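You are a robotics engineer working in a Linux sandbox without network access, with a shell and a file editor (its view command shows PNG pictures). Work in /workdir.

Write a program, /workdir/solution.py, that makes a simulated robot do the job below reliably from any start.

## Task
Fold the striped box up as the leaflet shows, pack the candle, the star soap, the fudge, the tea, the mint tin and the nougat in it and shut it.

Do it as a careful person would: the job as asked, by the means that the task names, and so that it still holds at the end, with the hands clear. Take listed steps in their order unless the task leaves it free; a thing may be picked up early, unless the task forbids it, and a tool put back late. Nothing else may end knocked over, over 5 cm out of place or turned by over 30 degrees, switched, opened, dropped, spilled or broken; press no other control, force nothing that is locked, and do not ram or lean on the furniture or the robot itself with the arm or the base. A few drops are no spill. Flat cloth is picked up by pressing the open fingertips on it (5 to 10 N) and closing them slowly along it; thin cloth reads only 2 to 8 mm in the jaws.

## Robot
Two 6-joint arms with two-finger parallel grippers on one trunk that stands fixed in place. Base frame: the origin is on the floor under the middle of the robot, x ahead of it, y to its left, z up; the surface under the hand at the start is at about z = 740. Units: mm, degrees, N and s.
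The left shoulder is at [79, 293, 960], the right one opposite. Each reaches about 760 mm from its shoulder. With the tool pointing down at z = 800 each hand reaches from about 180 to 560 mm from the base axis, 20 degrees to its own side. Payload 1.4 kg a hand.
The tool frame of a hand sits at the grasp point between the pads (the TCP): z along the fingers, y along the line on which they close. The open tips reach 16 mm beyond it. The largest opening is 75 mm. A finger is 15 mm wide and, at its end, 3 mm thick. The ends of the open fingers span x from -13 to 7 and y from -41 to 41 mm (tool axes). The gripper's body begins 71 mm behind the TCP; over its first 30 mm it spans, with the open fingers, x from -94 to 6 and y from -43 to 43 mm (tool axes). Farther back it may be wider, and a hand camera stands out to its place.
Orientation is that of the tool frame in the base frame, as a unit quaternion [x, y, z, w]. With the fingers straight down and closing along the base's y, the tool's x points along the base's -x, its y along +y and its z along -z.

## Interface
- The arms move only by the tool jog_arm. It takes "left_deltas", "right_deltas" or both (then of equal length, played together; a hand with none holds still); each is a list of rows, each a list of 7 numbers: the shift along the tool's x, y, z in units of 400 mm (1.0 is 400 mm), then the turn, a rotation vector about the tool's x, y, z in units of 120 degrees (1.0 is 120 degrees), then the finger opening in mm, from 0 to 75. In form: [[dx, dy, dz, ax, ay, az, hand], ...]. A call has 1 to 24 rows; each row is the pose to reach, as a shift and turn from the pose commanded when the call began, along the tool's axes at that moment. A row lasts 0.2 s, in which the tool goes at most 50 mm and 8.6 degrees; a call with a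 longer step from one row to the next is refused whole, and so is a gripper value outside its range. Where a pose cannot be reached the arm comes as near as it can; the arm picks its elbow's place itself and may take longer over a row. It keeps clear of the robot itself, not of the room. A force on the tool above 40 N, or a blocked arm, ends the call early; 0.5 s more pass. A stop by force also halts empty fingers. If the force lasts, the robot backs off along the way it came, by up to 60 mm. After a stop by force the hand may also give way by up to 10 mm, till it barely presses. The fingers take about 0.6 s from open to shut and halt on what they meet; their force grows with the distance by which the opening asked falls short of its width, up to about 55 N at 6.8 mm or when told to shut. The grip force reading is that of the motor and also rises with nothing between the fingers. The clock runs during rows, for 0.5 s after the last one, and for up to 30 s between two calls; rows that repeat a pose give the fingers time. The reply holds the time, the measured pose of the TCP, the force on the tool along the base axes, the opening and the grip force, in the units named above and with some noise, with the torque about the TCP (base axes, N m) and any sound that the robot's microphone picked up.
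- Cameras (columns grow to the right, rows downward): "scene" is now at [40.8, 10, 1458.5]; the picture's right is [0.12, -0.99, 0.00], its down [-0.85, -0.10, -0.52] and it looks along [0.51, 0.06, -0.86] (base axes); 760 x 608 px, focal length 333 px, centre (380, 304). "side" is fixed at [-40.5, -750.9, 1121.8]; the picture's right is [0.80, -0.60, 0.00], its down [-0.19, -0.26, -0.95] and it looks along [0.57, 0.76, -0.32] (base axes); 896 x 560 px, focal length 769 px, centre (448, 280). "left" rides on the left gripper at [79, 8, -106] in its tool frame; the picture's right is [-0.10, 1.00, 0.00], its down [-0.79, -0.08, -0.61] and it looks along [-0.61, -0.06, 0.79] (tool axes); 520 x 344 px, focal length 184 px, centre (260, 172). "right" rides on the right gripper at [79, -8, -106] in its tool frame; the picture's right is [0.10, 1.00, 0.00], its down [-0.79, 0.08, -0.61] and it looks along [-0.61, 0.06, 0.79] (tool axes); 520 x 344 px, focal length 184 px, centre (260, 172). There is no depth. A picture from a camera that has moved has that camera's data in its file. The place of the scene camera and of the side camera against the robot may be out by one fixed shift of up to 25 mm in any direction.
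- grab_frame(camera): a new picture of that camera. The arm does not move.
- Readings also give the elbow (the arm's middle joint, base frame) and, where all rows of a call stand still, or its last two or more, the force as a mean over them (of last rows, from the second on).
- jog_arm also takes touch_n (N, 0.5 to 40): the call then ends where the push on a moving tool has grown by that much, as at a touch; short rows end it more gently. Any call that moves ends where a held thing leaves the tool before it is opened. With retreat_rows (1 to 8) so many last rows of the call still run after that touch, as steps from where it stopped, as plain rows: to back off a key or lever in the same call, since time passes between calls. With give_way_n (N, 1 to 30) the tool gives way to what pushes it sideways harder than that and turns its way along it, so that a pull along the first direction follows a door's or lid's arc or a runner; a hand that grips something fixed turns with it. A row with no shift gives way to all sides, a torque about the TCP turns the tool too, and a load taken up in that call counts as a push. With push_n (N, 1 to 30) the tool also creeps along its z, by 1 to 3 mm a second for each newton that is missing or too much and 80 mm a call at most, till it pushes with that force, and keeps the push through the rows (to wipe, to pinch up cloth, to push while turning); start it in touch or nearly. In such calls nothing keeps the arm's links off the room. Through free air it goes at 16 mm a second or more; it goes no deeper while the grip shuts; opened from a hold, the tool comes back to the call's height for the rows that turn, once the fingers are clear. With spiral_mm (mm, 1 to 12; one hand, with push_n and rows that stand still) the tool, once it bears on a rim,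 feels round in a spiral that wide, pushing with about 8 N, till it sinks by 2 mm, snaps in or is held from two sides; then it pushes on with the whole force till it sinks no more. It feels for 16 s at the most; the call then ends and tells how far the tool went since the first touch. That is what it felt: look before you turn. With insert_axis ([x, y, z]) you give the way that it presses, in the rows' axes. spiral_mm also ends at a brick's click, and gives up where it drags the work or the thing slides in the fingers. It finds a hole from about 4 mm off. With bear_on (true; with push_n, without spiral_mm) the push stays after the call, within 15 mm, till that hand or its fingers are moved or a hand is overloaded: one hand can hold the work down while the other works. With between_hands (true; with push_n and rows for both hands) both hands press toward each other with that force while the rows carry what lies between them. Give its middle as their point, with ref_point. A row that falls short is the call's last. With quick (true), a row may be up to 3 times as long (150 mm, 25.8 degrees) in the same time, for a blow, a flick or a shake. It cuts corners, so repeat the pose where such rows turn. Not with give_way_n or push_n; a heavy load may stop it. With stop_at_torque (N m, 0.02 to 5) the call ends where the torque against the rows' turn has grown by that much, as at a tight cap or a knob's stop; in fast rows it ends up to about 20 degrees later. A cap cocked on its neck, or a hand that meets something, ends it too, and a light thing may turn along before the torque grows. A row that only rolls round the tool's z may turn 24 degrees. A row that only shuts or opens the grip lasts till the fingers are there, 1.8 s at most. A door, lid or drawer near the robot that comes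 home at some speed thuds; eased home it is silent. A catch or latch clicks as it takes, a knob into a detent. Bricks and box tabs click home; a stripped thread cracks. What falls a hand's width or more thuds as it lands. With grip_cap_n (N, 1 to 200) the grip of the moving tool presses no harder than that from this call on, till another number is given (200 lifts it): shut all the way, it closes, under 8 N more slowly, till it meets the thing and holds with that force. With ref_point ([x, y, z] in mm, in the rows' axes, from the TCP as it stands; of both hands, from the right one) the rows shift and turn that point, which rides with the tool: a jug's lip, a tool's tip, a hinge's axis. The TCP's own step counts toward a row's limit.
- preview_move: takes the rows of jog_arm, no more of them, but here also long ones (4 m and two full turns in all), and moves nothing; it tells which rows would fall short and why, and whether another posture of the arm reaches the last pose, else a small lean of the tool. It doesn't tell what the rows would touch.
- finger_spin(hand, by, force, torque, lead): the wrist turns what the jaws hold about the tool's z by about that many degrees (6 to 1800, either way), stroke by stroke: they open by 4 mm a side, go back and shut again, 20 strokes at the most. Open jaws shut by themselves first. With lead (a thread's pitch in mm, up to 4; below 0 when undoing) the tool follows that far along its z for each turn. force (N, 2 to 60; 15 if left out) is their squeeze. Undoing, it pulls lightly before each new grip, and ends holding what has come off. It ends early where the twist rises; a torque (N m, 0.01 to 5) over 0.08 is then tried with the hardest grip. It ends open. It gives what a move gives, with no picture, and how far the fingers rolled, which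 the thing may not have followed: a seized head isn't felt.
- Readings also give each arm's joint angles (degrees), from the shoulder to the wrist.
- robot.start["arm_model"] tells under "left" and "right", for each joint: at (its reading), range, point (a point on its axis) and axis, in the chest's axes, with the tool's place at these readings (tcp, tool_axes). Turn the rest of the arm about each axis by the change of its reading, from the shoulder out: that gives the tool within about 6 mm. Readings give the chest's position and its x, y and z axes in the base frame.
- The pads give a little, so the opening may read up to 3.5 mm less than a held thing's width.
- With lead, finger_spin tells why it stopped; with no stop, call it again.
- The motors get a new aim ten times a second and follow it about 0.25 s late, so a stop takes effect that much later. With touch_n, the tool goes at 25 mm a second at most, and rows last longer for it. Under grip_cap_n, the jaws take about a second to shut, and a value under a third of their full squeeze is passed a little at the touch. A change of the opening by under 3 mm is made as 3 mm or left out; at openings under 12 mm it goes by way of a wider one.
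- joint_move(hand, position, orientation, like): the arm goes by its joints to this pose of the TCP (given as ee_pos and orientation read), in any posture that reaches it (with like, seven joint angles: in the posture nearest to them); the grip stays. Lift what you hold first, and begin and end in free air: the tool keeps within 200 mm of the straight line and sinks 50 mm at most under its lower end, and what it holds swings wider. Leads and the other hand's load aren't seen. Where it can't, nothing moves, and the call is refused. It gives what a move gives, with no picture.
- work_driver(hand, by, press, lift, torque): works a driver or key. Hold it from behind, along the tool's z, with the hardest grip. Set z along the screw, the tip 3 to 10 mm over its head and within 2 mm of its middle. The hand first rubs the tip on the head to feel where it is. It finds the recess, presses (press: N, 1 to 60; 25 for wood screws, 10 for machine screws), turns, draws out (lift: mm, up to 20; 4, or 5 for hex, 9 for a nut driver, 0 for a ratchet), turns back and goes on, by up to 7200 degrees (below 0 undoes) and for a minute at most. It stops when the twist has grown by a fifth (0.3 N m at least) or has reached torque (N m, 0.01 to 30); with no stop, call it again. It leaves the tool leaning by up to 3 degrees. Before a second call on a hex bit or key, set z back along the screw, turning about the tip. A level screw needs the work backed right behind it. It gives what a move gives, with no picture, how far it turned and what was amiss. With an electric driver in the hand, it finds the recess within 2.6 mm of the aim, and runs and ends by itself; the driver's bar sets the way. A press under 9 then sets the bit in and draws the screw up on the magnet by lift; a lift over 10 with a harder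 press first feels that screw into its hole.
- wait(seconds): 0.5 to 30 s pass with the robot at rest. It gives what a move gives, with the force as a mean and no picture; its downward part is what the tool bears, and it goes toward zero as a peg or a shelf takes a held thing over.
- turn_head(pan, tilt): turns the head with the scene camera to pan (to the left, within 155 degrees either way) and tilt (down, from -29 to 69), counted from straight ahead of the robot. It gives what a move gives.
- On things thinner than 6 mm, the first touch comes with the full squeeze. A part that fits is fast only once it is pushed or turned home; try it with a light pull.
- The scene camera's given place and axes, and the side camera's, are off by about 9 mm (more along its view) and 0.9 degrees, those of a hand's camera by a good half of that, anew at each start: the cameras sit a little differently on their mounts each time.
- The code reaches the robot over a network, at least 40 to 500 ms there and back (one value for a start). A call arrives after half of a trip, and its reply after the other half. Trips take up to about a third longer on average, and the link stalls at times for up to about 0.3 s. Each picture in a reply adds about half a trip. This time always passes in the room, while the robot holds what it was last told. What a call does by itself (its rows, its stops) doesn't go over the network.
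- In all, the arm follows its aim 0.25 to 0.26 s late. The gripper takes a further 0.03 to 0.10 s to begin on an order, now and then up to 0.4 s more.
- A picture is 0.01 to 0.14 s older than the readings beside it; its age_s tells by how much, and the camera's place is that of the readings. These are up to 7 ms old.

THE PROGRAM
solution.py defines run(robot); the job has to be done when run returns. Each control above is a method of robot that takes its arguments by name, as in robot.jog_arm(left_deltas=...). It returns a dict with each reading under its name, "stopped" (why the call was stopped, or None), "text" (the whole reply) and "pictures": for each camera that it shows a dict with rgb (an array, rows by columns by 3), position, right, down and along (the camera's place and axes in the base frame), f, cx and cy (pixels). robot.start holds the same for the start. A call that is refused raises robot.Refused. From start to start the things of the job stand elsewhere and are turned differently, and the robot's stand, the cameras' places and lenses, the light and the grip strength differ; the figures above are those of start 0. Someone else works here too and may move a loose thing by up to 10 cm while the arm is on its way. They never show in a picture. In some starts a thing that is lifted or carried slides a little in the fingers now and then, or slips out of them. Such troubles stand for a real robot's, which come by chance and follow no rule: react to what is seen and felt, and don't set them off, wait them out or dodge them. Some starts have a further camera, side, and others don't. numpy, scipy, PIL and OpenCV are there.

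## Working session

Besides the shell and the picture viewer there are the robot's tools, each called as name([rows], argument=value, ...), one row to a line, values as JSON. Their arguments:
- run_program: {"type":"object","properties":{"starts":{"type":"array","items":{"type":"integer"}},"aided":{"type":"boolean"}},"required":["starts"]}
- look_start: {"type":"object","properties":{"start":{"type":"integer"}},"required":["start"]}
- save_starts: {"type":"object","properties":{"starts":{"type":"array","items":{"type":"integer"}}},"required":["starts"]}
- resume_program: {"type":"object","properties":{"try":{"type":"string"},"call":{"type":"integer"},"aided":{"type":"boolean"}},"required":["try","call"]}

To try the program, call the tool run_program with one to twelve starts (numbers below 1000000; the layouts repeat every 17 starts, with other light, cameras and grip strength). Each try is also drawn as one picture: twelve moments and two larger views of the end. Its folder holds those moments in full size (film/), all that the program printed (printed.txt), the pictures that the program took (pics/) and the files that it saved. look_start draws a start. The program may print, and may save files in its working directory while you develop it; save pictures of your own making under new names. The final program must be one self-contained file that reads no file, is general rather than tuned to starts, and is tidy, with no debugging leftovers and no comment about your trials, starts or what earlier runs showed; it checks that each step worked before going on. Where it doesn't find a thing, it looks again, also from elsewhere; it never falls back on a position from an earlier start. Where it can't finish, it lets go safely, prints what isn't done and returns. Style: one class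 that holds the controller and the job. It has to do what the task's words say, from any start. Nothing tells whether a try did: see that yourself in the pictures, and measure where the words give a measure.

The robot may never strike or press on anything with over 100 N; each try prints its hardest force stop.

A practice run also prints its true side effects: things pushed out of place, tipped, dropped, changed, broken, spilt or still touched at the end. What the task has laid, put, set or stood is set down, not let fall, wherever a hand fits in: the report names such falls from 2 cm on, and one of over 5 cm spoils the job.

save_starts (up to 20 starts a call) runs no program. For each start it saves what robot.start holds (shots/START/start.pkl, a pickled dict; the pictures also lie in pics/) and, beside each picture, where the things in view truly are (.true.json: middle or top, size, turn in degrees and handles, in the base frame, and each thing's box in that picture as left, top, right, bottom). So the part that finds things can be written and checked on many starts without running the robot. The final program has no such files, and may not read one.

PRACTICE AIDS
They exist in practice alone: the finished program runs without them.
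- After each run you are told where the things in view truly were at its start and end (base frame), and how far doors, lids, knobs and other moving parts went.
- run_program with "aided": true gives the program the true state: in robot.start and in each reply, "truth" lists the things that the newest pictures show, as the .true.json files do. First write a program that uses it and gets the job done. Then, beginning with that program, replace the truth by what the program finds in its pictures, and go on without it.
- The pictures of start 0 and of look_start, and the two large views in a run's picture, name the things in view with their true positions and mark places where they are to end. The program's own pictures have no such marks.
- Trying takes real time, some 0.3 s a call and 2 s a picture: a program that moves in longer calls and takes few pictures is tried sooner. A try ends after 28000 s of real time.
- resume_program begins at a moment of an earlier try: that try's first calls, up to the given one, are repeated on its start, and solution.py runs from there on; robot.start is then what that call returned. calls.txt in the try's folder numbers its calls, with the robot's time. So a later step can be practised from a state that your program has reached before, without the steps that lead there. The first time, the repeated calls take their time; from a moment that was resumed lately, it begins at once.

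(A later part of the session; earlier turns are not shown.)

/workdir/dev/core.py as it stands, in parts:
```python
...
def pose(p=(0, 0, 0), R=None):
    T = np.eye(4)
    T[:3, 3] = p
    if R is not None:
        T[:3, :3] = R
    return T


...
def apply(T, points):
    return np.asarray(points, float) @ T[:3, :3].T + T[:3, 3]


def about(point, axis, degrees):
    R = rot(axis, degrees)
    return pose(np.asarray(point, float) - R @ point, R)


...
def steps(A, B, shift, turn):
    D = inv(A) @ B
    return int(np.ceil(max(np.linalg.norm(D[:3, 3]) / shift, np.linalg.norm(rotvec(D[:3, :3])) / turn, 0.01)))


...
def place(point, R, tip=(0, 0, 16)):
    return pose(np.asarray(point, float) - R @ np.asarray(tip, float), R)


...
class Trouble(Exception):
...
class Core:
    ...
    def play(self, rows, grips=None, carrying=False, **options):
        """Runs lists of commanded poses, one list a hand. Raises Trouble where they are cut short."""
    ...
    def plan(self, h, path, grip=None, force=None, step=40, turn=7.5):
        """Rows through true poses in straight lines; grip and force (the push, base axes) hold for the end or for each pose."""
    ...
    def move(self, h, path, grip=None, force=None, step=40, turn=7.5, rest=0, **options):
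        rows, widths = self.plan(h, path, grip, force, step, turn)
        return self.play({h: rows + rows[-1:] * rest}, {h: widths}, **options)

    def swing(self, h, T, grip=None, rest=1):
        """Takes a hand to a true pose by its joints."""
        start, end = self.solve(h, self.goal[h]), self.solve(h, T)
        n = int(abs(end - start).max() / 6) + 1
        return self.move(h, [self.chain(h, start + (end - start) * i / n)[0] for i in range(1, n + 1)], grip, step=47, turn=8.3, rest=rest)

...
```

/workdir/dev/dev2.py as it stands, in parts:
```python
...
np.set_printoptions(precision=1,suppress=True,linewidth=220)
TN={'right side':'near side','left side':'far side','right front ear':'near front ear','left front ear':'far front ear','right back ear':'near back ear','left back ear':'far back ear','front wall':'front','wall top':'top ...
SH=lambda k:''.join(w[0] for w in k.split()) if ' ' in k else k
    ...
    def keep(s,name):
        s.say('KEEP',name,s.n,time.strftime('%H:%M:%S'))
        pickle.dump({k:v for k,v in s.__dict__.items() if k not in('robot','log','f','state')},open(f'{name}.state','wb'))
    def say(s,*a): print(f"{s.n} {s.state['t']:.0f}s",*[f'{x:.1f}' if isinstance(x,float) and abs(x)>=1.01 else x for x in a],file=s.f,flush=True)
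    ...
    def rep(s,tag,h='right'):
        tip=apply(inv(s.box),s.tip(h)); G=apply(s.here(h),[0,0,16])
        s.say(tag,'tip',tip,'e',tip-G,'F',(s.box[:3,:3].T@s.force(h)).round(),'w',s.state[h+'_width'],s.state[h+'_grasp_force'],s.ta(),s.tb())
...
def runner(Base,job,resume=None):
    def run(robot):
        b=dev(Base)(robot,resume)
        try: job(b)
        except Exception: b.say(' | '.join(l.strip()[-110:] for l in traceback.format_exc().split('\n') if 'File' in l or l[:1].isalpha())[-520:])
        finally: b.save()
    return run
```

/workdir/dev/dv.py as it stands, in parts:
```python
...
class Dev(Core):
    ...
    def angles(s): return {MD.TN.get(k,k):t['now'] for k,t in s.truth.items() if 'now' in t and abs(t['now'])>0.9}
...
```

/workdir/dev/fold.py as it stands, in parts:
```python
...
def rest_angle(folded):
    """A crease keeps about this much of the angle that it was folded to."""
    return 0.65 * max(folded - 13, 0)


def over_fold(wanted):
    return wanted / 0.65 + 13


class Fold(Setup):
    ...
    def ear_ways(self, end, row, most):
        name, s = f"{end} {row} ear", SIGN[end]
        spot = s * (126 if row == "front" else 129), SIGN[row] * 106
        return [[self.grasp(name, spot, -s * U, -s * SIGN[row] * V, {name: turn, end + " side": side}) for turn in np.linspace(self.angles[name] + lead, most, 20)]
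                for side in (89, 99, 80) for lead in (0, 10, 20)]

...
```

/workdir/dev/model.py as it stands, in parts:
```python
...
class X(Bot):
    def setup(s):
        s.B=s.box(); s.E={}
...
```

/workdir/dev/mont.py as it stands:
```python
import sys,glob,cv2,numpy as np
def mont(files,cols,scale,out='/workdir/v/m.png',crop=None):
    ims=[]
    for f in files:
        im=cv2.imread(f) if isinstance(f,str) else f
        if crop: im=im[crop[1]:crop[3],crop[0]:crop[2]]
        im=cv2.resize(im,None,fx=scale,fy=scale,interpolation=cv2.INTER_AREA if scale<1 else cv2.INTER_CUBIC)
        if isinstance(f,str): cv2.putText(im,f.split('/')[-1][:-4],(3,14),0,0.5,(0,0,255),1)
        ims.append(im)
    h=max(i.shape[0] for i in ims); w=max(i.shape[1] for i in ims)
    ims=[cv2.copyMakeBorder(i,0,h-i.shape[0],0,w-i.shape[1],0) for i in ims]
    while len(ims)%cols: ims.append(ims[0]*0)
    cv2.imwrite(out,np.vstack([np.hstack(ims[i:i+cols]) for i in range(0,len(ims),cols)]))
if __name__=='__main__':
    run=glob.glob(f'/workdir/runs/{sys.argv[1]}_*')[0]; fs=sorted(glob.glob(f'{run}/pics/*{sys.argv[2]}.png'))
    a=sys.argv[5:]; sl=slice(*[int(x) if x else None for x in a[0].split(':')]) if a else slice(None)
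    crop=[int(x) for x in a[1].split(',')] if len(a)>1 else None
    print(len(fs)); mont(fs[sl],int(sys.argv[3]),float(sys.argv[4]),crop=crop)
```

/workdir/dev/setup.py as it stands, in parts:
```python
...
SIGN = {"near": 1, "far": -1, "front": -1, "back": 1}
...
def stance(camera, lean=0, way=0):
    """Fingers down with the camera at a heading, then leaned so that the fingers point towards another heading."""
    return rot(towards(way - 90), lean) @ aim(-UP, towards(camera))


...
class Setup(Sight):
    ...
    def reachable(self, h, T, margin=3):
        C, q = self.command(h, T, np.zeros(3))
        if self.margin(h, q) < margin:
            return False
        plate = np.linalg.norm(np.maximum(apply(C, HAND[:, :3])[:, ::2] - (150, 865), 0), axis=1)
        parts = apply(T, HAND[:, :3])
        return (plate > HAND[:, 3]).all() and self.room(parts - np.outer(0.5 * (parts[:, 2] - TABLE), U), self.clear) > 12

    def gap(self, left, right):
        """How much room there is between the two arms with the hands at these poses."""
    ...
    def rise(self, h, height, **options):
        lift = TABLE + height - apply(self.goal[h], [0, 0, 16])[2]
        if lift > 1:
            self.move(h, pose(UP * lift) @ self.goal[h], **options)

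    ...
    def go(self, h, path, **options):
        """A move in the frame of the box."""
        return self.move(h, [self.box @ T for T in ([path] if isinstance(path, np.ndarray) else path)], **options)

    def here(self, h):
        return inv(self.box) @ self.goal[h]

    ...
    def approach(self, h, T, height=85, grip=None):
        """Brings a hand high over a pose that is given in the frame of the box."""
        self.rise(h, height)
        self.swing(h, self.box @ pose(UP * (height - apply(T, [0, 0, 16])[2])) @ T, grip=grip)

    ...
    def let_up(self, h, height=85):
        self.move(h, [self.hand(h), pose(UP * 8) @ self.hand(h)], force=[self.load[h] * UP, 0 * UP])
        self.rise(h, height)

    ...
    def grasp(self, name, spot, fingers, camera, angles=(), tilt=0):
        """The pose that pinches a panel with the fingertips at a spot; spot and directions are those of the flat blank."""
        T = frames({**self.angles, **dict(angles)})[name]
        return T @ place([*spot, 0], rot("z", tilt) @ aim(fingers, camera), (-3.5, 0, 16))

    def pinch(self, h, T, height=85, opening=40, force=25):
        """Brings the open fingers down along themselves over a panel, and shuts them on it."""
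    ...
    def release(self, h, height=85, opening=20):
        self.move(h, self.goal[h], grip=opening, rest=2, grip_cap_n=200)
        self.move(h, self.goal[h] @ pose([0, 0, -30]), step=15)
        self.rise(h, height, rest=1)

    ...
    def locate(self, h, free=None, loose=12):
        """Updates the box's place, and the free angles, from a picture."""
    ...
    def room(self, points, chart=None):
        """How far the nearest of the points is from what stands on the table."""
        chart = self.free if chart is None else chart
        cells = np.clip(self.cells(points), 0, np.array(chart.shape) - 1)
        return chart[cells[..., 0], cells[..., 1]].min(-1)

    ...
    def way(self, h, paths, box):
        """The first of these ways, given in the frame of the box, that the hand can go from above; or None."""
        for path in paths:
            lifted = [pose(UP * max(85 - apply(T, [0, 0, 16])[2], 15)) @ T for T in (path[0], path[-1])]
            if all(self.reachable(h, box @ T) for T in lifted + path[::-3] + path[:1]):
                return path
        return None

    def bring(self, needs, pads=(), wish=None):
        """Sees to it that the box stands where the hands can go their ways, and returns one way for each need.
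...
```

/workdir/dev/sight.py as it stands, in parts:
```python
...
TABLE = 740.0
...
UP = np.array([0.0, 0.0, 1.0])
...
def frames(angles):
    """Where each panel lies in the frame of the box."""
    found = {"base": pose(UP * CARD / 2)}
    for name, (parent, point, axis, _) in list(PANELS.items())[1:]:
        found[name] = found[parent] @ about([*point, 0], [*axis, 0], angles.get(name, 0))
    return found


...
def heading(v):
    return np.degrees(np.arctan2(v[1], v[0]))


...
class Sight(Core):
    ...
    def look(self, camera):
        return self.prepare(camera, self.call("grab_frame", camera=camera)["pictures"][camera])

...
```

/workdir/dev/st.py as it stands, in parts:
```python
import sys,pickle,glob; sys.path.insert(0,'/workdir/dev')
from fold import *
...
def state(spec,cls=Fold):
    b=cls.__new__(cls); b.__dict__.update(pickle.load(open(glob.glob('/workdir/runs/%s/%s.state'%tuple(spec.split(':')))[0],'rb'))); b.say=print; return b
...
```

View /workdir/start0/pics/000_scene.png

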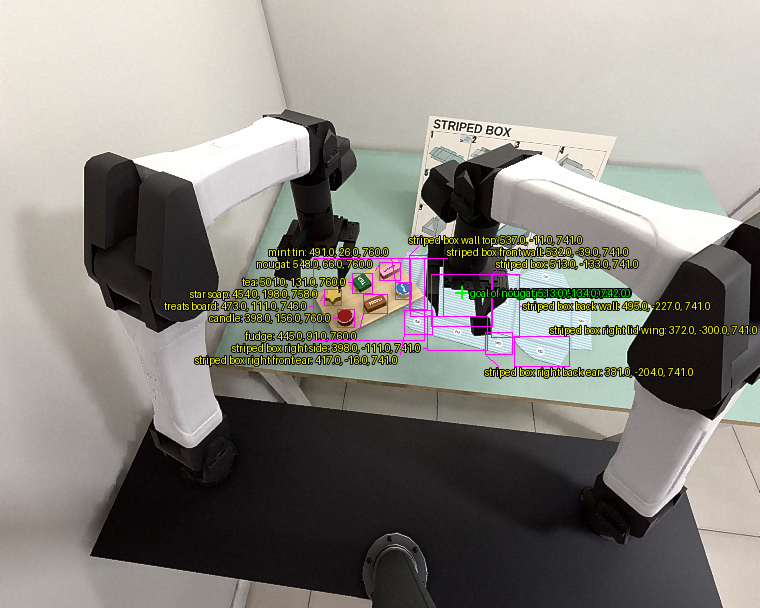

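```bash
cd /workdir; ls runs/047_start12 runs/047_start12/pics | tail -30; cat runs/047_start12/log.txt | cut -c1-220; ls v
```

```text
runs/047_start12:
calls.txt
film
film.png
log.pkl
log.txt
pics
printed.txt
solution.py

runs/047_start12/pics:
453_right.json
453_right.png
455_right.json
455_right.png
457_right.json
457_right.png
460_right.json
460_right.png
462_right.json
462_right.png
464_right.json
464_right.png
466_right.json
466_right.png
468_right.json
468_right.png
470_right.json
470_right.png
404 815s 15 [-61.4 -69.3  54.4] [ 2.  2. 18.] L [-1.  1. -1.] 5.8 12.8 [90.5, 55.0, 124.5, 88.2, 88.2] [388 -201 1 y180 t1]
406 817s opened [-61.2 -68.   53.3] [ 0.  0. 15.] L [ 1. -2. -0.] 9.4 0.4 [90.5, 73.4, 102.7, 88.8, 88.8] [388 -201 0 y179 t0]
408 818s 30 [-59.3 -67.8  50.1] [ 2.  2. 28.] L [ 1. -2. -1.] 9.4 0.1 [90.5, 73.4, 102.7, 88.8, 88.8] [388 -201 0 y179 t0]
410 823s 38 [-58.2 -66.9  46.8] [ 1.  1. 30.] L [ 1. -2. -0.] 9.4 0.5 [90.5, 73.4, 102.6, 88.8, 88.8] [388 -201 0 y179 t0]
412 825s sq8 [-58.3 -67.7  46.4] [ 1.  2. 30.] L [ 2. -4.  1.] 6.1 18.8 [89.8, 87.1, 93.5, 89.1, 89.1] [388 -201 1 y179 t1]
413 828s    # ['heard: click, click']
414 828s sq40 [-58.3 -67.7  46.4] [ 1.  1. 30.] L [-2.  3.  0.] 5.8 33.4 [89.8, 89.1, 91.4, 89.2, 89.2] [388 -201 1 y179 t1]
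416 830s opened [-58.2 -67.   46.5] [ 1.  1. 30.] L [ 1. -2. -1.] 14.0 0.1 [90.5, 90.2, 89.8, 89.3, 89.3] [388 -201 0 y179 t0]
418 832s sq8 [-58.1 -67.4  46.5] [ 2.  1. 30.] L [ 1. -1. -0.] 6.8 4.9 [90.2, 90.9, 89.6, 89.3, 89.3] [387 -201 0 y179 t0]
a.png
b.png
c.png
d.png
m.png
```

```bash
cd /workdir; cat runs/046_start12/solution.py | sed -n 4,40p; cat > dev/lid.py <<'EOF_PY'
from fold import *


class Lid(Fold):
    def twist_panel(self, name, path, most, height=75):
        """Pinches a panel's end, turns it round its crease and lets it set."""
        rest = rest_angle(most)
        self.pinch("right", path[0], height)
        self.go("right", path[1:], rest=10)
        self.rep("twisted")
        held = self.state["right_width"] > 0.4
        self.go("right", path[-2:-min(int((len(path) - 1) * (most - rest) / (most - self.angles[name])), len(path) - 1) - 2:-1])
        self.angles[name] = rest
        self.release("right", height + 15)
        return held

    def fold_back_ear(self, end):
        name, s = end + " back ear", SIGN[end]
        stops = [[place([-s * u, -73, 22], stance(camera, 35, 90))] for u in (65, 50) for camera in (0, 30, -30)]
        stop, path = self.bring([("left", stops), ("right", self.ear_ways(end, "back", 154))])
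        self.approach("left", pose(-8 * V) @ stop[0], grip=0)
        self.go("left", [pose(-8 * V) @ stop[0], stop[0]], step=20)
        self.twist_panel(name, path, 154)
        self.locate("right", {name: 15}, 6)
        self.go("left", pose(-8 * V) @ self.here("left"))
        self.rise("left", 85)
EOF_PY
cat > solution.py <<'EOF_S'
import sys; sys.path.insert(0,'/workdir/dev')
from dev2 import *
from lid import *
def job(b):
    P=pose(-UP*5)@b.here('right')
    b.go('right',P,force=-UP*24,rest=2)
    for k in range(3):
        b.move('left',b.goal['left'],grip=10,rest=2,grip_cap_n=200)
        b.move('left',b.goal['left'],grip=0,rest=5,grip_cap_n=40)
        if b.clicks>=2: break
    b.let_up('right',120)
    b.approach('right',place([0,120,0],stance(0)),130,grip=75)
    b.angles.update(front=90,top=90,inner=90); b.angles.update({'near side':90,'far side':90})
    b.release('left',90)
    b.locate('right',{'near back ear':10,'far back ear':10}); b.rep('locked')
    b.keep('k')
    for end in 'far','near':
        b.fold_back_ear(end); b.rep(end)
    b.keep('l')
    b.look('side')
run=runner(Lid,job,'046_start12:h')
EOF_S
```

```text
def job(b):
    path=[place([52, -69.5 - out, up], rot("y", 22) @ stance(0, lean, 90), (0, -width / 2 - 1.5, 16)) for (out, up), lean, width, _ in b.roll_course()]
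    b.roll_inner_wall(path); b.rep('right')
    b.goal['left']=b.hand('left')
    b.move('left',b.goal['left'],grip=0,rest=5,grip_cap_n=10); b.rep('squeezed','left')
    b.let_up('right',90)
    v=apply(inv(b.box),b.tip('left'))[1]
    P=place([-60,v+1,56],stance(90,12,0))
    b.approach('right',P,90,grip=0)
    b.go('right',pose(UP*5)@P,rest=2); b.look('right'); b.keep('h')
    for f in (5,10,15,20,25,30):
        b.go('right',P,force=-UP*f,rest=3); b.look('right'); b.rep(f'press {f}')
    b.let_up('right',120); b.park('right')
    b.release('left',90,50); b.look('left'); b.rep('released')
run=runner(Fold,job,'043_start12:f')
```

resume_program(try="046_start12", call=402, aided=true)

```text
start 12: the program ran to its end; ended at 906 s after 42 calls; force stops 0; side effects: none; picture: runs/048_start12/film.png
truly, at the start (base frame, mm): striped box middle [349.0, -190.0, 741.0], turned 172.0 degrees; candle middle [415.0, 219.0, 759.0], turned 26.0 degrees; striped box inside top [349.0, -192.0, 742.0], turned 172.0 degrees; star soap middle [479.0, 247.0, 758.0], turned 13.0 degrees; fudge middle [444.0, 144.0, 758.0], turned 109.0 degrees; tea middle [509.0, 170.0, 759.0], turned 28.0 degrees; mint tin middle [474.0, 70.0, 758.0], turned 10.0 degrees; nougat middle [539.0, 96.0, 758.0], turned 116.0 degrees; striped box front wall middle [363.0, -96.0, 741.0], turned to -0.0 degrees (shut 90.0, open 0.0); striped box wall top middle [367.0, -68.0, 741.0], turned to -0.0 degrees (shut 90.0, open 0.0); striped box inner wall middle [371.0, -40.0, 741.0], turned to -0.0 degrees (shut 90.0, open 0.0); striped box right front ear middle [248.0, -78.0, 741.0], turned to -0.0 degrees (shut 90.0, open 0.0); striped box right side middle [233.0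, -173.0, 741.0], turned to -0.0 degrees (shut 90.0, open 0.0); treats board middle [477.0, 157.0, 744.0], turned 22.0 degrees; striped box left front ear middle [479.0, -112.0, 741.0], turned to -0.0 degrees (shut 90.0, open 0.0); striped box left side middle [465.0, -207.0, 741.0], turned to -0.0 degrees (shut 90.0, open 0.0)
truly, at the end (base frame, mm): striped box middle [387.0, -200.0, 741.0], turned 180.0 degrees; candle middle [415.0, 219.0, 759.0], turned 26.0 degrees; striped box inside top [387.0, -201.0, 742.0], turned 180.0 degrees; star soap middle [479.0, 247.0, 758.0], turned 13.0 degrees; fudge middle [444.0, 144.0, 758.0], turned 109.0 degrees; tea middle [509.0, 170.0, 759.0], turned 28.0 degrees; mint tin middle [474.0, 70.0, 758.0], turned 10.0 degrees; nougat middle [539.0, 96.0, 758.0], turned 116.0 degrees; striped box left front ear middle [449.0, -133.0, 767.0], turned to 89.6 degrees (shut 90.0, open 0.0); striped box right back ear middle [322.0, -269.0, 767.0], turned to 84.5 degrees (shut 90.0, open 0.0); striped box wall top middle [387.0, -132.0, 793.0], turned to 89.9 degrees (shut 90.0, open 0.0); striped box front wall middle [387.0, -130.0, 767.0], turned to 89.5 degrees (shut 90.0, open 0.0); striped box inner wall middle [387.0, -135.0, 767.0], turned to 89.3 degrees (shut 90.0, open 0.0); striped box right side middle [295.0, -199.0, 767.0], turned to 89.2 degrees (shut 90.0, open 0.0); striped box left side middle [478.0, -201.0, 767.0], turned to 89.7 degrees (shut 90.0, open 0.0); striped box back wall middle [386.0, -296.0, 741.0], turned to 0.0 degrees (shut 90.0, open 0.0)
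truly, parts that move: striped box front wall turns from 90 (shut) to 0 (open) degrees: -0 at the start, -0 to 90.5 on the way, 89.5 at the end; striped box wall top turns from 90 (shut) to 0 (open) degrees: -0 at the start, -0 to 91.5 on the way, 89.9 at the end; striped box inner wall turns from 90 (shut) to 0 (open) degrees: -0 at the start, -0 to 124.9 on the way, 89.3 at the end; striped box right front ear turns from 90 (shut) to 0 (open) degrees: -0 at the start, -0 to 90.1 on the way, 89.6 at the end; striped box right side turns from 90 (shut) to 0 (open) degrees: -0 at the start, -0 to 89.3 on the way, 89.2 at the end; striped box left front ear turns from 90 (shut) to 0 (open) degrees: -0 at the start, -0 to 90.1 on the way, 89.6 at the end; striped box left side turns from 90 (shut) to 0 (open) degrees: -0 at the start, -0 to 89.7 on the way, 89.7 at the end; striped box right back ear turns from 90 (shut) to 0 (open) degrees: -25.4 at the start, -25.4 to 152.1 on the way, 84.5 at the end
```

```bash
cd /workdir; cut -c1-240 runs/048*/log.txt
```

```text
406 820s    # ['heard: click, click']
415 833s   see right 0.95 276 [-0.6 -0.7  0.6] 0.0 nbe -10>-24~1(-25) fbe -2>-22~1(-22)
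415 833s locked tip [  1.9 121.1 127.8] e [ 1.2  0.4 -2.2] F [-1. -0. -0.] w 74.9 0.1 front=90 top=90 inner=89 nfe=90 ns=89 ffe=90 fs=89 nbe=-25 fbe=-22 [388 -201 0 y179 t0]
415 833s KEEP k 415 11:23:03
420 848s pinched tip [-107.2  106.7   37.7] e [ 0.3  0.3 -0.7] F [ 0. -0.  1.] w 0.7 58.9 front=90 top=90 inner=89 nfe=90 ns=89 ffe=90 fs=89 nbe=-25 fbe=-22 [386 -202 0 y179 t0]
422 860s twisted tip [-74.3  29.8  38.9] e [-1.2  0.6 -0.1] F [ 1.  0. -0.] w 0.7 58.8 front=90 top=90 inner=89 nfe=90 ns=89 ffe=90 fs=90 nbe=-25 fbe=152 [390 -200 1 y178 t0]
427 867s   see right 0.99 148 [-0.8 -0.   0.3] -1.3 fbe 92>92~15(84)
429 870s far tip [-50.5  61.4  86.7] e [-0.9  0.3 -3.3] F [-1. -0. -1.] w 19.8 0.2 front=90 top=90 inner=89 nfe=90 ns=89 ffe=90 fs=90 nbe=-25 fbe=84 [389 -201 0 y178 t0]
434 884s pinched tip [106.6  98.6  39.2] e [ 0.8 -1.   0.7] F [ 0. -0.  0.] w 0.7 59.3 front=90 top=90 inner=89 nfe=90 ns=89 ffe=90 fs=90 nbe=-24 fbe=84 [388 -201 0 y178 t0]
436 895s twisted tip [75.5 36.  39.9] e [-0.6  0.5  0.9] F [-2. -2.  5.] w 0.7 59.1 front=90 top=90 inner=89 nfe=90 ns=89 ffe=90 fs=90 nbe=152 fbe=84 [387 -200 1 y180 t1]
441 902s   see right 0.98 260 [-0.6  1.5 -0.2] 1.0 nbe 92>92~15(84)
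443 905s near tip [57.6 62.  89.9] e [-0.2  1.1 -0.1] F [-1.  0. -1.] w 19.8 0.2 front=90 top=90 inner=89 nfe=90 ns=89 ffe=90 fs=90 nbe=84 fbe=84 [387 -200 0 y180 t0]
443 905s KEEP l 443 11:24:08
```

```bash
cd /workdir; ls runs/048*/pics; python -c "
import sys,glob; sys.path.insert(0,'dev')
from mont import *
fs=sorted(glob.glob('runs/048*/pics/*.png')); mont(fs[-2:],2,1.0)"
```

```text
454_right.json
454_right.png
467_right.json
467_right.png
480_right.json
480_right.png
494_right.json
494_right.png
498_side.json
498_side.png
```

View /workdir/v/m.png

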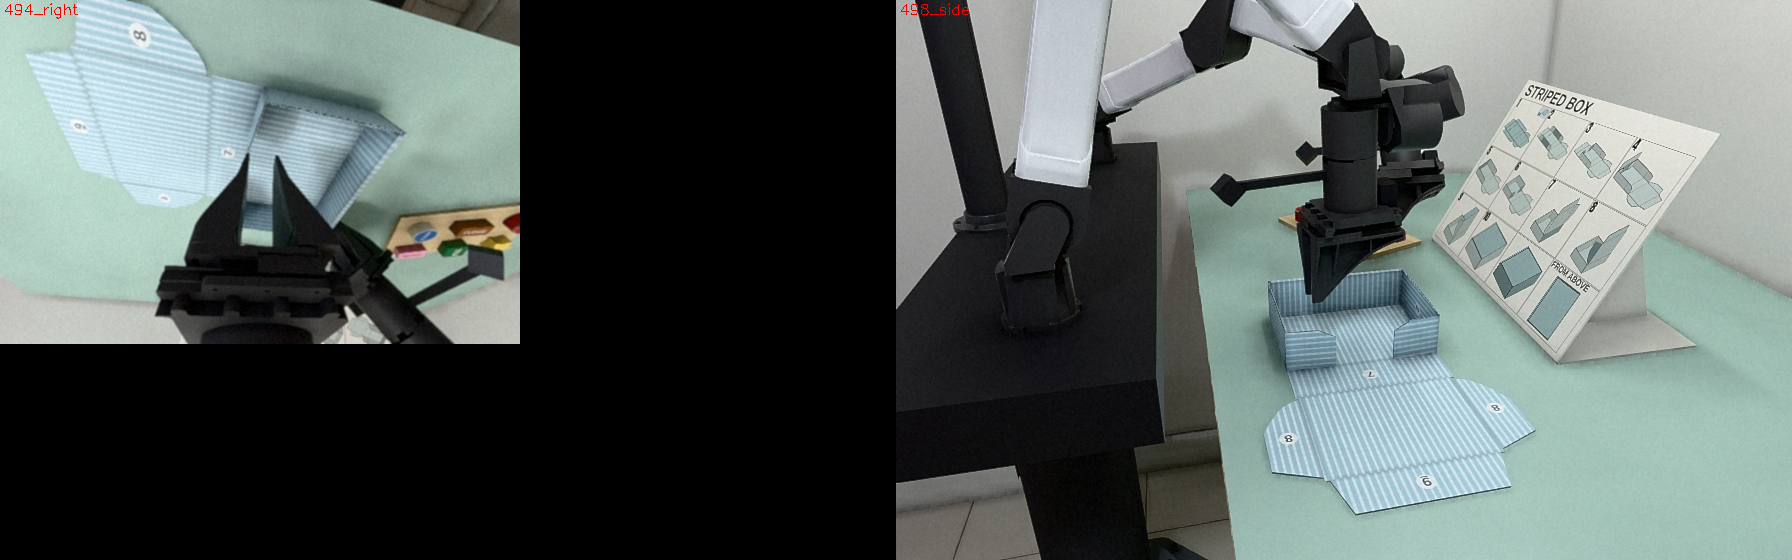

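```bash
cd /workdir/dev; cat > /tmp/r1.py <<'EOF_PY'
import sys; sys.path.insert(0,'/workdir/dev')
from st import *
from lid import *
b=state('048_start12:l',Lid); print(b.box[:3,3],b.edge)
hold=lambda u,t: place([u,-67,24],rot('y',t)@stance(0),(-3.5,0,16))
tilt=lambda a: about([0,-70.25,0],U,a)
def ok(h,path,box,m=4): return all(b.reachable(h,box@T,m) for T in path)
def reg(title,f,yaws):
    print(title,yaws)
    for x in range(440,279,-20):
        print(x,' | '.join(''.join(f(pose([x,y,TABLE],rot('z',yaw))) for y in range(-60,-301,-20)) for yaw in yaws))
def first(h,paths): return lambda box: next((str(i) for i,p in enumerate(paths) if ok(h,p,box)),'.')
yaws=(180,165,150,135)
reg('left hold+tilt 40',first('left',[[pose(UP*60)@hold(u,t)]+[tilt(a)@hold(u,t) for a in(0,20,40)] for u,t in((0,15),(0,24),(-40,24))]),yaws)
reg('left hold',first('left',[[pose(UP*60)@hold(u,t),hold(u,t)] for u,t in((0,15),(0,24),(-40,24),(0,0))]),yaws)
fl=lambda k,c,t: b.grasp('flap',(0,280),-V,c*U,{'back':k},t)
reg('flap lift',first('right',[[tilt(40)@fl(0,c,t)@pose([0,0,-40])]+[tilt(40-k)@fl(k,c,t) for k in(0,20,40)]+[fl(k,c,t) for k in(60,92)]+[fl(55,c,t)@pose([0,0,-40])] for c,t in((1,0),(1,-15),(1,-30),(-1,0),(-1,-15),(-1,15),(1,15))]),yaws)
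for end in('near','far'):
    s=SIGN[end]; n=end+' wing'
    W=lambda k,back,cam,t: b.grasp(n,(s*122,219),-V,s*cam*U,{n:k,'back':back},-s*t)
    opts=((70,-1,10),(70,-1,20),(60,-1,15),(85,-1,10),(70,-1,0),(55,1,30),(70,1,20))
    reg(n,first('right',[[W(0,50,c,t)@pose([0,0,-35]),W(0,50,c,t)]+[W(k,back,c,t) for k in range(0,136,15)]+[W(75,50,c,t)@pose([0,0,-35])] for back,c,t in opts]),yaws)
F=lambda k,back,c,t: b.grasp('flap',(0,282),-V,c*U,{'back':back,'flap':k},t)
reg('flap fold',first('right',[[F(0,50,c,t)@pose([0,0,-35])]+[F(k,max(50-k,back),c,t) for k in range(0,121,15)]+[F(65,50,c,t)@pose([0,0,-35])] for back,c,t in((25,1,0),(25,1,-15),(25,1,-30),(25,-1,0),(25,-1,15),(25,-1,-15))]),yaws)
EOF_PY
time python /tmp/r1.py
```

```text
[ 373.9 -202.3  740. ] 207.0
left hold+tilt 40 (180, 165, 150, 135)
440 000011....... | 000111....... | 00111........ | 11...........
420 0000011...... | 0000111...... | 000111....... | 1111.........
400 0000001...... | 00000111..... | 0000111...... | 011111.......
380 00000001..... | 00000011..... | 00000111..... | 0000111......
360 000000011.... | 000000011.... | 000000111.... | 00000111.....
340 000000001.... | 000000001.... | 000000011.... | 000000111....
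320 000000001.... | 0000000011... | 0000000011... | 000000011....
300 000000000.... | 0000000001... | 0000000011... | 0000000111...
280 222222222.... | 000000000.... | 00000000011.. | 0000000011...
left hold (180, 165, 150, 135)
440 000011....... | 000111....... | 00111........ | 0111.........
420 0000011...... | 0000111...... | 000111....... | 00111........
400 0000001...... | 00000111..... | 0000111...... | 000111.......
380 00000001..... | 00000011..... | 00000111..... | 0000111......
360 000000011.... | 000000011.... | 000000111.... | 00000111.....
340 000000001.... | 000000001.... | 000000011.... | 000000111....
320 000000001.... | 0000000011... | 0000000011... | 000000011....
300 000000000.... | 0000000001... | 0000000011... | 0000000111...
280 222222222.... | 000000000.... | 00000000011.. | 0000000011...
flap lift (180, 165, 150, 135)
440 111222222.... | 1111111122222 | 0000000111111 | 0000000000011
420 111222222.... | 0011111122222 | 0000000111112 | 0000000000111
400 11122222..... | 001111122222. | 0000001111122 | 00066........
380 11122222..... | 001111122222. | 0000011111222 | .............
360 1112222...... | 00111122222.. | 00001111..... | .............
340 1112222...... | 011112222.... | 00........... | .............
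320 112222....... | 0111222...... | ............. | .............
300 11222........ | 11........... | ............. | .............
280 1222......... | ............. | ............. | .............
near wing (180, 165, 150, 135)
440 ......5555666 | ..........555 | ............. | .............
420 ......5555566 | ..........555 | ............. | .............
400 .....55555555 | ............. | ............. | .............
380 .....55555555 | ............. | ............. | .............
360 .....55555555 | ............. | ............. | .............
340 .........6666 | ............. | ............. | .............
320 ............. | ............. | ............. | .............
300 ............. | ............. | ............. | .............
280 ............. | ............. | ............. | .............
far wing (180, 165, 150, 135)
440 ............. | 444.......... | 00000004..... | 0000000000004
420 ............. | 4444......... | 00000000..... | 0000000000000
400 ............. | 0044......... | 00000000..... | 0000000000000
380 ............. | 0004......... | 000000000.... | 0000000000000
360 ............. | 0000......... | 000000000.... | 0000000000000
340 ............. | 00000........ | 0000000003... | 0000000000000
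320 ............. | 000000....... | 0000000003... | 0000000000000
300 0............ | 000000....... | 0000000003... | 0000000000003
280 00........... | 0000003...... | 0000000003... | 0000000000003
flap fold (180, 165, 150, 135)
440 1111111122222 | 1111100111111 | 2211111000001 | .....11111000
420 1111111122222 | 1110000111111 | 2111110000001 | .........0000
400 1011111122222 | 1100000011111 | 2111100000001 | .............
380 0001111112222 | 1100000011111 | 1111000000001 | .............
360 0001111112222 | 1000000011111 | ...000000000. | .............
340 0000111112222 | 000000001111. | ............. | .............
320 000011111222. | 000000001111. | ............. | .............
300 000011111.... | 00000001111.. | ............. | .............
280 00001111..... | 0000000...... | ............. | .............
real	0m29.435s
user	0m29.251s
sys	0m0.224s
```

```bash
cd /workdir/dev; cat > /tmp/r2.py <<'EOF_PY'
exec(open('/tmp/r1.py').read().split("yaws=(180")[0])
yaws=(180,165,150,135)
def reg(title,f,yaws):
    print(title,yaws)
    for x in range(420,299,-20):
        print(x,' | '.join(''.join(f(pose([x,y,TABLE],rot('z',yaw))) for y in range(-60,-241,-20)) for yaw in yaws))
for lid in (20,35):
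  for end in('near','far'):
    s=SIGN[end]; n=end+' wing'
    W=lambda k,cam,t: b.grasp(n,(s*122,219),-V,s*cam*U,{n:k,'back':50,'lid':lid},-s*t)
    opts=((-1,0),(-1,10),(-1,20),(1,0),(1,15),(1,30))
    reg(n+str(lid),first('right',[[W(0,c,t)@pose([0,0,-35])]+[W(k,c,t) for k in range(0,136,27)]+[W(75,c,t)@pose([0,0,-35])] for c,t in opts]),yaws)
  F=lambda k,back,c,t: b.grasp('flap',(0,282),-V,c*U,{'back':back,'flap':k,'lid':lid},t)
  reg('flap fold',first('right',[[F(0,50,c,t)@pose([0,0,-35])]+[F(k,max(50-k,back),c,t) for k in range(0,121,30)]+[F(65,50,c,t)@pose([0,0,-35])] for back,c,t in((25,1,0),(25,1,-15),(25,1,-30),(25,-1,0),(25,-1,15),(25,-1,-15))]),yaws)
  fl=lambda k,l,c,t: b.grasp('flap',(0,280),-V,c*U,{'back':k,'lid':l},t)
  reg('flap lift',first('right',[[tilt(40)@fl(0,0,c,t)@pose([0,0,-40])]+[tilt(40-k)@fl(k,0,c,t) for k in(0,40)]+[fl(91,l,c,t) for l in(0,over_fold(lid)/2,over_fold(lid))]+[fl(55,lid,c,t)@pose([0,0,-40])] for c,t in((1,0),(1,-15),(1,-30),(-1,0),(-1,-15),(-1,15),(1,15))]),yaws)
EOF_PY
time python /tmp/r2.py
```

```text
[ 373.9 -202.3  740. ] 207.0
near wing20 (180, 165, 150, 135)
420 .......333 | .......... | 00011..... | 0000000001
400 ......3333 | .......... | 000011.... | 0000000001
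380 ......3333 | .......... | 0000011... | 0000000000
360 ......3333 | 11.......3 | 00000111.. | 0000000000
340 .....33333 | 111.....33 | .0000011.. | ..........
320 .....33333 | 0111...... | .......... | ..........
300 .....33333 | .......... | .......... | ..........
far wing20 (180, 165, 150, 135)
420 .......... | 000....... | 0000000... | 0000000000
400 .......... | 000....... | 000000011. | 0000000000
380 .......... | 000....... | 000000011. | 0000000000
360 .......... | 00011..... | 000000011. | 0000000000
340 .......... | 00011..... | 000000011. | 0000000000
320 .......... | 00011..... | 00000001.. | 0000000000
300 1......... | 00011..... | 00000001.. | 0000000001
flap fold (180, 165, 150, 135)
420 2221111111 | ...2222111 | ........22 | ..........
400 2211111111 | ...2222111 | .......222 | ..........
380 2211111111 | ...2221111 | .......222 | ..........
360 2211111011 | ...2221111 | .......222 | ..........
340 2211111001 | ......1111 | .......... | ..........
320 2211111001 | ......1111 | .......... | ..........
300 ...1111000 | .......... | .......... | ..........
flap lift (180, 165, 150, 135)
420 ...222222. | ........22 | .......... | ..........
400 ...22222.. | .......222 | .......... | ..........
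380 ...22222.. | .......222 | .......... | ..........
360 ...2222... | .......222 | .......... | ..........
340 ...2222... | .......22. | .......... | ..........
320 ...222.... | .......... | .......... | ..........
300 ....2..... | .......... | .......... | ..........
near wing35 (180, 165, 150, 135)
420 .......... | 22........ | 00000112.. | 0000000000
400 .......... | 122....... | 000000112. | 0000000000
380 .......... | 1122...... | 0000001122 | 0000000000
360 .........3 | 011122.... | 0000000112 | 0000000000
340 .........3 | 0011122... | 0000000011 | 0000000000
320 2........3 | 0000112... | .......001 | ..........
300 2222....33 | .......... | .......... | ..........
far wing35 (180, 165, 150, 135)
420 .......... | .......... | 0000000000 | 0000000000
400 .......... | 000000.... | 0000000000 | 0000000000
380 .......... | 000000.... | 0000000000 | 0000000000
360 00........ | 000000.... | 0000000000 | 0000000000
340 00........ | 000000.... | 0000000000 | 0000000000
320 000....... | 00000001.. | 0000000000 | 0000000000
300 000....... | 00000001.. | 0000000000 | 0000000000
flap fold (180, 165, 150, 135)
420 .......... | .......... | .......... | ..........
400 .......... | .......... | .......... | ..........
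380 .......... | .......... | .......... | ..........
360 .......... | .......... | .......... | ..........
340 .......... | .......... | .......... | ..........
320 .......... | .......... | .......... | ..........
300 .......... | .......... | .......... | ..........
flap lift (180, 165, 150, 135)
420 .......... | .......... | .......... | ..........
400 .......... | .......... | .......... | ..........
380 .......... | .......... | .......... | ..........
360 .......... | .......... | .......... | ..........
340 .......... | .......... | .......... | ..........
320 .......... | .......... | .......... | ..........
300 .......... | .......... | .......... | ..........
real	0m30.475s
user	0m30.462s
sys	0m0.165s
```

```bash
cd /workdir/dev; cat > /tmp/r3.py <<'EOF_PY'
exec(open('/tmp/r1.py').read().split("yaws=(180")[0])
yaws=(195,180,165,150)
def reg(title,f,yaws):
    print(title,yaws)
    for x in range(420,299,-30):
        print(x,' | '.join(''.join(f(pose([x,y,TABLE],rot('z',yaw))) for y in range(-60,-241,-20)) for yaw in yaws))
def first(h,paths): return lambda box: next((str(i) for i,p in enumerate(paths) if ok(h,p,box) and min(b.gap(box@hold(0,15),box@T) for T in p)>20),'.')
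for lid in (0,20):
  for end in('near','far'):
    s=SIGN[end]; n=end+' wing'
    W=lambda k,cam,t,back: b.grasp(n,(s*122,219),-V,s*cam*U,{n:k,'back':back,'lid':lid},-s*t)
    opts=((-1,0,50),(-1,15,50),(1,15,50),(1,30,50),(-1,0,70),(-1,15,70),(1,15,70),(1,30,70))
    reg(n+str(lid),first('right',[[W(0,c,t,50)@pose([0,0,-35])]+[W(k,c,t,50+(B-50)*k/112) for k in range(0,113,28)]+[W(65,c,t,52)@pose([0,0,-35])] for c,t,B in opts]),yaws)
    Q=lambda u,cam,t: b.grasp('lid',(s*u,222),-V,s*cam*U,{'back':50,'lid':lid},-s*t)
    reg('wipe',first('right',[[Q(u,c,t)@pose([0,0,-k]) for u in(135,60) for k in(0,40)] for c,t in((-1,0),(-1,15),(-1,-15),(1,0),(1,15),(1,-15))]),yaws)
EOF_PY
time python /tmp/r3.py
```

```text
[ 373.9 -202.3  740. ] 207.0
near wing0 (195, 180, 165, 150)
420 2222222223 | 2222222222 | ...2222222 | ..........
390 2222222223 | 2222222222 | ...2222222 | ..........
360 2222222223 | 2222222222 | .......... | ..........
330 2222222222 | 2222222222 | .......... | ..........
300 2222222222 | .......... | .......... | ..........
wipe (195, 180, 165, 150)
420 33444444.. | 3333333344 | 3333333333 | 3333333555
390 33344444.. | 3333333334 | 3333333333 | ..........
360 3333444441 | 3333333334 | 555555555. | ..........
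330 333333444. | 3333333333 | .......... | ..........
300 333333444. | .......... | .......... | ..........
far wing0 (195, 180, 165, 150)
420 .......... | .......... | 000004.... | 0000000000
390 .......... | 0......... | 00000444.. | 0000000004
360 .......... | 044....... | 000004444. | 0000000044
330 .......... | 04444..... | 0000444444 | 0000000144
300 .......... | 044444.... | 0000444444 | 0000001144
wipe (195, 180, 165, 150)
420 .......... | 22222..... | 0000022222 | 0000000000
390 .......... | 22222222.. | 0000000222 | 0000000000
360 222....... | 0022222222 | 0000000022 | 0000000000
330 222222.... | 0000222222 | 0000000002 | 0000000000
300 22222222.. | 0000022222 | 0000000002 | 0000000000
near wing20 (195, 180, 165, 150)
420 2222222222 | ...2222222 | ........22 | 000111....
390 2222222222 | ...2222222 | 1......222 | 0000111...
360 2222222222 | ...2222222 | 111....222 | 00000111..
330 2222222222 | ...2222222 | 01111..222 | ..........
300 2222222222 | ....222222 | .......... | ..........
wipe (195, 180, 165, 150)
420 3333333334 | 3333333333 | 3333333333 | 1113333333
390 3333333333 | 3333333333 | 3333333333 | 0111333333
360 3333333333 | 3333333333 | 3333333333 | 0011133333
330 3333333333 | 3333333333 | .......... | ..........
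300 3333333333 | .......... | .......... | ..........
far wing20 (195, 180, 165, 150)
420 .......... | .......... | 0000000... | 0000000000
390 .......... | .......... | 0000000000 | 0000000000
360 .......... | 000000.... | 0000000000 | 0000000000
330 .......... | 000000...4 | 0000000004 | 0000000000
300 00........ | 000000.... | 000000000. | 0000000000
wipe (195, 180, 165, 150)
420 .......... | 222222222. | 0000022222 | 0000000000
390 .......... | 2222222222 | 0000000022 | 0000000000
360 2222222222 | 0000222222 | 0000000000 | 0000000000
330 2222222222 | 0000000022 | 0000000000 | 0000000000
300 0002222222 | 0000000000 | 0000000000 | 0000000000
real	0m17.683s
user	0m17.603s
sys	0m0.137s
```

```bash
cd /workdir; cat >> dev/lid.py <<'EOF_PY'

    def hold_front(self):
        """The left hand takes the box by its front wall."""
        holds = [[place([0, -67, 24], rot("y", tilt) @ stance(0), (-3.5, 0, 16))] for tilt in (15, 24)]
        self.pinch("left", self.way("left", holds, self.box)[0], force=40)

    def tow(self, *needs):
        """With the left hand on the front wall, takes the box to where the right one can go one way of each need."""
        hold, footprint = self.here("left"), self.footprint()
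        base = np.array([(u, v, 0) for u in (-65, 65) for v in (-60, 60)])

        def ways(box):
            if self.reachable("left", box @ hold) and self.room(apply(box, footprint)) > 8 and apply(box, base)[:, 0].min() > self.edge:
                fits = lambda T: self.reachable("right", box @ T) and self.gap(box @ hold, box @ T) > 20
                found = [next((path for path in paths if all(map(fits, [path[0] @ pose([0, 0, -35]), *path[::-2], path[0]]))), None) for paths in needs]
                return None if any(path is None for path in found) else found

        for _ in range(3):
            if ways(self.box):
                return ways(self.box)
            stands = [pose([x, y, TABLE], rot("z", yaw)) for x in range(280, 481, 20) for y in range(-260, -59, 20) for yaw in (195, 180, 165, 150)]
            stands.sort(key=lambda box: steps(self.box, box, 1, 0.5))
            slack = [pose(shift) for shift in ((0, 0, 0), (10, -10, 0), (-10, 0, 0), (0, 10, 0))]
            goal = next((box for box in stands if all(ways(shift @ box) for shift in slack)), None)
            if goal is None:
                raise Trouble("there is no place for the box where the hands can work on it")
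            self.say("tow", goal[:2, 3], heading(goal[:3, 0]))
            self.move("left", goal @ hold, step=14, turn=4, rest=1)
            self.box = goal
            self.locate("left", loose=4)
            hold = self.here("left")
        raise Trouble("the box couldn't be brought to its place")

    def both(self, paths, **options):
        """Moves the hands together along poses, close to one another, in the frame of the box."""
        plans = {h: self.plan(h, [self.box @ T for T in path], step=48, turn=8.4)[0] for h, path in paths.items()}
        self.play(plans, **options)

    def raise_back_wall(self):
        tip = lambda angle: about([0, -70.25, 0], U, angle)
        hold = lambda back, tilt: self.grasp("flap", (0, 280), -V, U, dict(back=back), tilt)
        backs = np.arange(0, 93, 2)
        path, = self.tow([[tip(max(40 - back, 0)) @ hold(back, tilt) for back in backs] for tilt in (0, -15, -30)])
        left = [tip(40 - back) @ self.here("left") for back in backs[:21]]
        self.approach("right", path[0] @ pose([0, 0, -50]), 260, grip=50)
        self.go("left", left[::-2], rest=1)
        self.look("right")
        self.pinch("right", path[0], 230, opening=50)
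        self.both(dict(left=left, right=path[:21]))
        self.look("right"); self.rep("level")
        self.go("right", path[21:], rest=8)
        self.look("right"); self.rep("upright")
        self.go("right", path[-2:25:-1])
        self.angles.update({"back": 50, "near back ear": 89, "far back ear": 89})
        self.release("right", 0, 40)
        self.locate("right", dict(back=8, lid=3, flap=3), 4)

    def crease_wing(self, end):
        name, s = end + " wing", SIGN[end]
        back = self.angles["back"]
        twists = [[self.grasp(name, (s * 122, 219), -V, U, {name: turn, "back": back + more * turn / 120}, -s * tilt) for turn in np.linspace(self.angles[name], 120, 18)]
                  for more in (0, 20) for tilt in (0, 15, 30)]
        wipes = [[pose(frames(self.angles)["lid"][:3, 2] * ahead) @ self.grasp("lid", (s * u, v), -V, U, {}, tilt)
                  for u, v, ahead in ((135, 262, 5), (135, 222, 5), (62, 222, 5), (62, 222, 0), (62, 262, 0))] for tilt in (0, -15)]
        path, wipe = self.tow(twists, wipes)
        self.twist_panel(name, path, 120, 0)
        self.locate("right", {name: 15, "back": 6}, 4)
        self.swing("right", self.box @ wipe[0], grip=45)
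        self.go("right", wipe[1:3], step=10, rest=1)
        self.look("right"); self.rep("wiped")
        self.go("right", wipe[3], grip=0, rest=8, grip_cap_n=20)
        self.look("right"); self.rep("squeezed")
        self.angles[name] = 100
        self.release("right", 0, 75)
        self.locate("right", {name: 15, "back": 6}, 4)
EOF_PY
python - <<'EOF_PY'
import re
p='/workdir/dev/setup.py'; s=open(p).read()
s=s.replace("self.swing(h, self.box @ pose(UP * (height - apply(T, [0, 0, 16])[2])) @ T, grip=grip)","self.swing(h, self.box @ pose(UP * max(height - apply(T, [0, 0, 16])[2], 0)) @ T, grip=grip)")
open(p,'w').write(s)
EOF_PY
cat > solution.py <<'EOF_S'
import sys; sys.path.insert(0,'/workdir/dev')
from dev2 import *
from lid import *
def job(b):
    b.angles.update({'near back ear':84,'far back ear':84})
    b.approach('right',place([0,200,0],stance(0)),150)
    b.hold_front()
    b.raise_back_wall(); b.look('side'); b.keep('m')
    for end in 'near','far':
        b.crease_wing(end); b.look('side'); b.keep(end)
run=runner(Lid,job,'048_start12:l')
EOF_S
```

```text
(no output)
```

resume_program(try="048_start12", call=443, aided=true)

```text
start 12: the program ran to its end; ended at 1010 s after 49 calls; force stops 0; side effects: treats front is still touched; treats inner is still touched; picture: runs/049_start12/film.png
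truly, at the start (base frame, mm): striped box middle [349.0, -190.0, 741.0], turned 172.0 degrees; candle middle [415.0, 219.0, 759.0], turned 26.0 degrees; striped box inside top [349.0, -192.0, 742.0], turned 172.0 degrees; star soap middle [479.0, 247.0, 758.0], turned 13.0 degrees; fudge middle [444.0, 144.0, 758.0], turned 109.0 degrees; tea middle [509.0, 170.0, 759.0], turned 28.0 degrees; mint tin middle [474.0, 70.0, 758.0], turned 10.0 degrees; nougat middle [539.0, 96.0, 758.0], turned 116.0 degrees; striped box front wall middle [363.0, -96.0, 741.0], turned to -0.0 degrees (shut 90.0, open 0.0); striped box wall top middle [367.0, -68.0, 741.0], turned to -0.0 degrees (shut 90.0, open 0.0); striped box inner wall middle [371.0, -40.0, 741.0], turned to -0.0 degrees (shut 90.0, open 0.0); striped box right front ear middle [248.0, -78.0, 741.0], turned to -0.0 degrees (shut 90.0, open 0.0); striped box right side middle [233.0, -173.0, 741.0], turned to -0.0 degrees (shut 90.0, open 0.0); treats board middle [477.0, 157.0, 744.0], turned 22.0 degrees; striped box left front ear middle [479.0, -112.0, 741.0], turned to -0.0 degrees (shut 90.0, open 0.0); striped box left side middle [465.0, -207.0, 741.0], turned to -0.0 degrees (shut 90.0, open 0.0)
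truly, at the end (base frame, mm): striped box middle [433.0, -111.0, 751.0], turned 152.0 degrees; candle middle [415.0, 219.0, 759.0], turned 26.0 degrees; striped box inside top [433.0, -112.0, 752.0], turned 152.0 degrees; fudge middle [444.0, 144.0, 758.0], turned 109.0 degrees; tea middle [509.0, 170.0, 759.0], turned 28.0 degrees; mint tin middle [474.0, 70.0, 758.0], turned 10.0 degrees; nougat middle [539.0, 96.0, 758.0], turned 116.0 degrees; striped box inner wall middle [466.0, -55.0, 778.0], turned to 91.9 degrees (shut 90.0, open 0.0); striped box front wall middle [468.0, -51.0, 777.0], turned to 90.0 degrees (shut 90.0, open 0.0); striped box wall top middle [470.0, -55.0, 803.0], turned to 88.6 degrees (shut 90.0, open 0.0); striped box right front ear middle [413.0, -24.0, 785.0], turned to 89.6 degrees (shut 90.0, open 0.0); striped box left lid wing middle [448.0, -323.0, 789.0], turned to 0.3 degrees (shut 90.0, open 0.0); striped box right side middle [356.0, -70.0, 788.0], turned to 89.2 degrees (shut 90.0, open 0.0); striped box lid flap middle [320.0, -345.0, 828.0], turned to -19.6 degrees (shut 90.0, open 0.0); striped box left side middle [516.0, -155.0, 767.0], turned to 89.2 degrees (shut 90.0, open 0.0); striped box lid middle [355.0, -270.0, 800.0], turned to -1.0 degrees (shut 90.0, open 0.0)
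truly, parts that move: striped box front wall turns from 90 (shut) to 0 (open) degrees: -0 at the start, -0 to 90.5 on the way, 90 at the end; striped box wall top turns from 90 (shut) to 0 (open) degrees: -0 at the start, -0 to 91.5 on the way, 88.6 at the end; striped box inner wall turns from 90 (shut) to 0 (open) degrees: -0 at the start, -0 to 124.9 on the way, 91.9 at the end; striped box right front ear turns from 90 (shut) to 0 (open) degrees: -0 at the start, -0 to 90.1 on the way, 89.6 at the end; striped box right side turns from 90 (shut) to 0 (open) degrees: -0 at the start, -0 to 89.3 on the way, 89.2 at the end; striped box left front ear turns from 90 (shut) to 0 (open) degrees: -0 at the start, -0 to 90.1 on the way, 89.6 at the end; striped box left side turns from 90 (shut) to 0 (open) degrees: -0 at the start, -0 to 89.7 on the way, 89.2 at the end; striped box right back ear turns from 90 (shut) to 0 (open) degrees: -25.4 at the start, -25.4 to 152.1 on the way, 84 at the end
```

```bash
cd /workdir; cut -c1-260 runs/049*/log.txt | sed -E 's/front=[0-9]+ top=[0-9]+ inner=[0-9]+ nfe=[0-9]+ ns=[0-9]+ ffe=[0-9]+ fs=[0-9]+//'
```

```text
448 916s pinched tip [  3.5 -66.8  21.5] e [ 0.3  0.2 -1.1] F [ 0.  0. -0.] w 5.8 36.5  nbe=84 fbe=84 [387 -201 2 y179 t0]
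455 932s pinched tip [  3.7 195.3 223. ] e [ 0.7 -0.9 -1.6] F [-0.  1. -0.] w 1.4 25.4  nbe=84 fbe=84 [389 -182 44 y179 t39]
457 936s level tip [  2.9 230.8 134.6] e [-0.1  1.4 -0.3] F [-0. -0.  0.] w 1.4 25.3  flap=-2 lid=14 nbe=84 fbe=84 [390 -197 4 y179 t0]
460 945s upright tip [  0.8  63.8 211.3] e [-2.2  1.6  1.9] F [ 2.  1. -0.] w 1.4 25.7  flap=-2 lid=15 nbe=84 fbe=84 [389 -196 2 y179 t1]
464 953s   see right 0.91 160 [ 1.1 -3.  -1. ] -0.3 back 50>30~1(0) lid 0>3~1(4) flap 0>2~1(0)
465 953s KEEP m 465 11:33:42
465 953s tow [ 400. -140.] 180.0
467 958s   see left 0.85 54 [-3.5  7.  -0.5] -0.2
470 966s pinched tip [124.9 195.5  79.8] e [-0.6 -0.8 -0.1] F [ 0. -0. -0.] w 1.4 24.9  back=30 lid=4 nbe=85 fbe=85 [413 -142 1 y-180 t1]
471 970s    # ['stopped in row 14 (right hand): the held thing left the tool; the commanded pose is now the measured one']
474 976s twisted tip [ 79.7 179.  100.4] e [10.9  0.6 -7. ] F [ 1. -1.  0.] w 2.5 24.1  back=30 flap=-37 lid=-10 nw=107 nbe=84 fbe=85 [415 -145 14 y176 t8]
478 980s   see right 0.72 182 [-6.6 -0.5 -0.2] -0.2 nw 70>70~15(58) back 31>14~1(30)
481 989s wiped tip [ 71.2 195.6  85.6] e [5.8 0.3 0.3] F [2. 0. 0.] w 44.6 0.1  back=30 flap=-20 lid=-4 nw=62 nbe=84 fbe=85 [432 -141 11 y-174 t7]
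483 992s squeezed tip [ 73.  194.5  85.5] e [ 7.6 -3.5  4.4] F [2. 0. 1.] w 16.6 2.8  back=30 flap=-20 lid=4 nw=20 nbe=84 fbe=85 [437 -138 10 y-172 t6]
486 995s   see right 0.59 103 [-4.  -9.4  0.2] -0.6 nw 100>115~7(20) back 14>19~1(30)
487 995s KEEP near 487 11:34:43
487 995s tow [ 420. -120.] 150.0
489 1002s   see left 0.31 85 [-5.8 -2.7  0. ] 1.8
492 1010s pinched tip [-117.8  213.6   39.5] e [ 0.7 -0.  -0.9] F [ 0.  0. -0.] w 0.0 0.1  back=30 flap=-20 nw=20 nbe=84 fbe=84 [433 -111 10 y152 t7]
492 1010s Traceback (most recent call last): | File "/workdir/dev/dev2.py", line 41, in run | File "solution.py", line 10, in job | File "/workdir/dev/lid.py", line 92, in crease_wing | File "/workdir/dev/lid.py", line 8, in twist_panel | File "/workdir/dev/se
```

```bash
cd /workdir; python dev/mont.py 049 "" 4 0.62 0:12
```

```text
12
```

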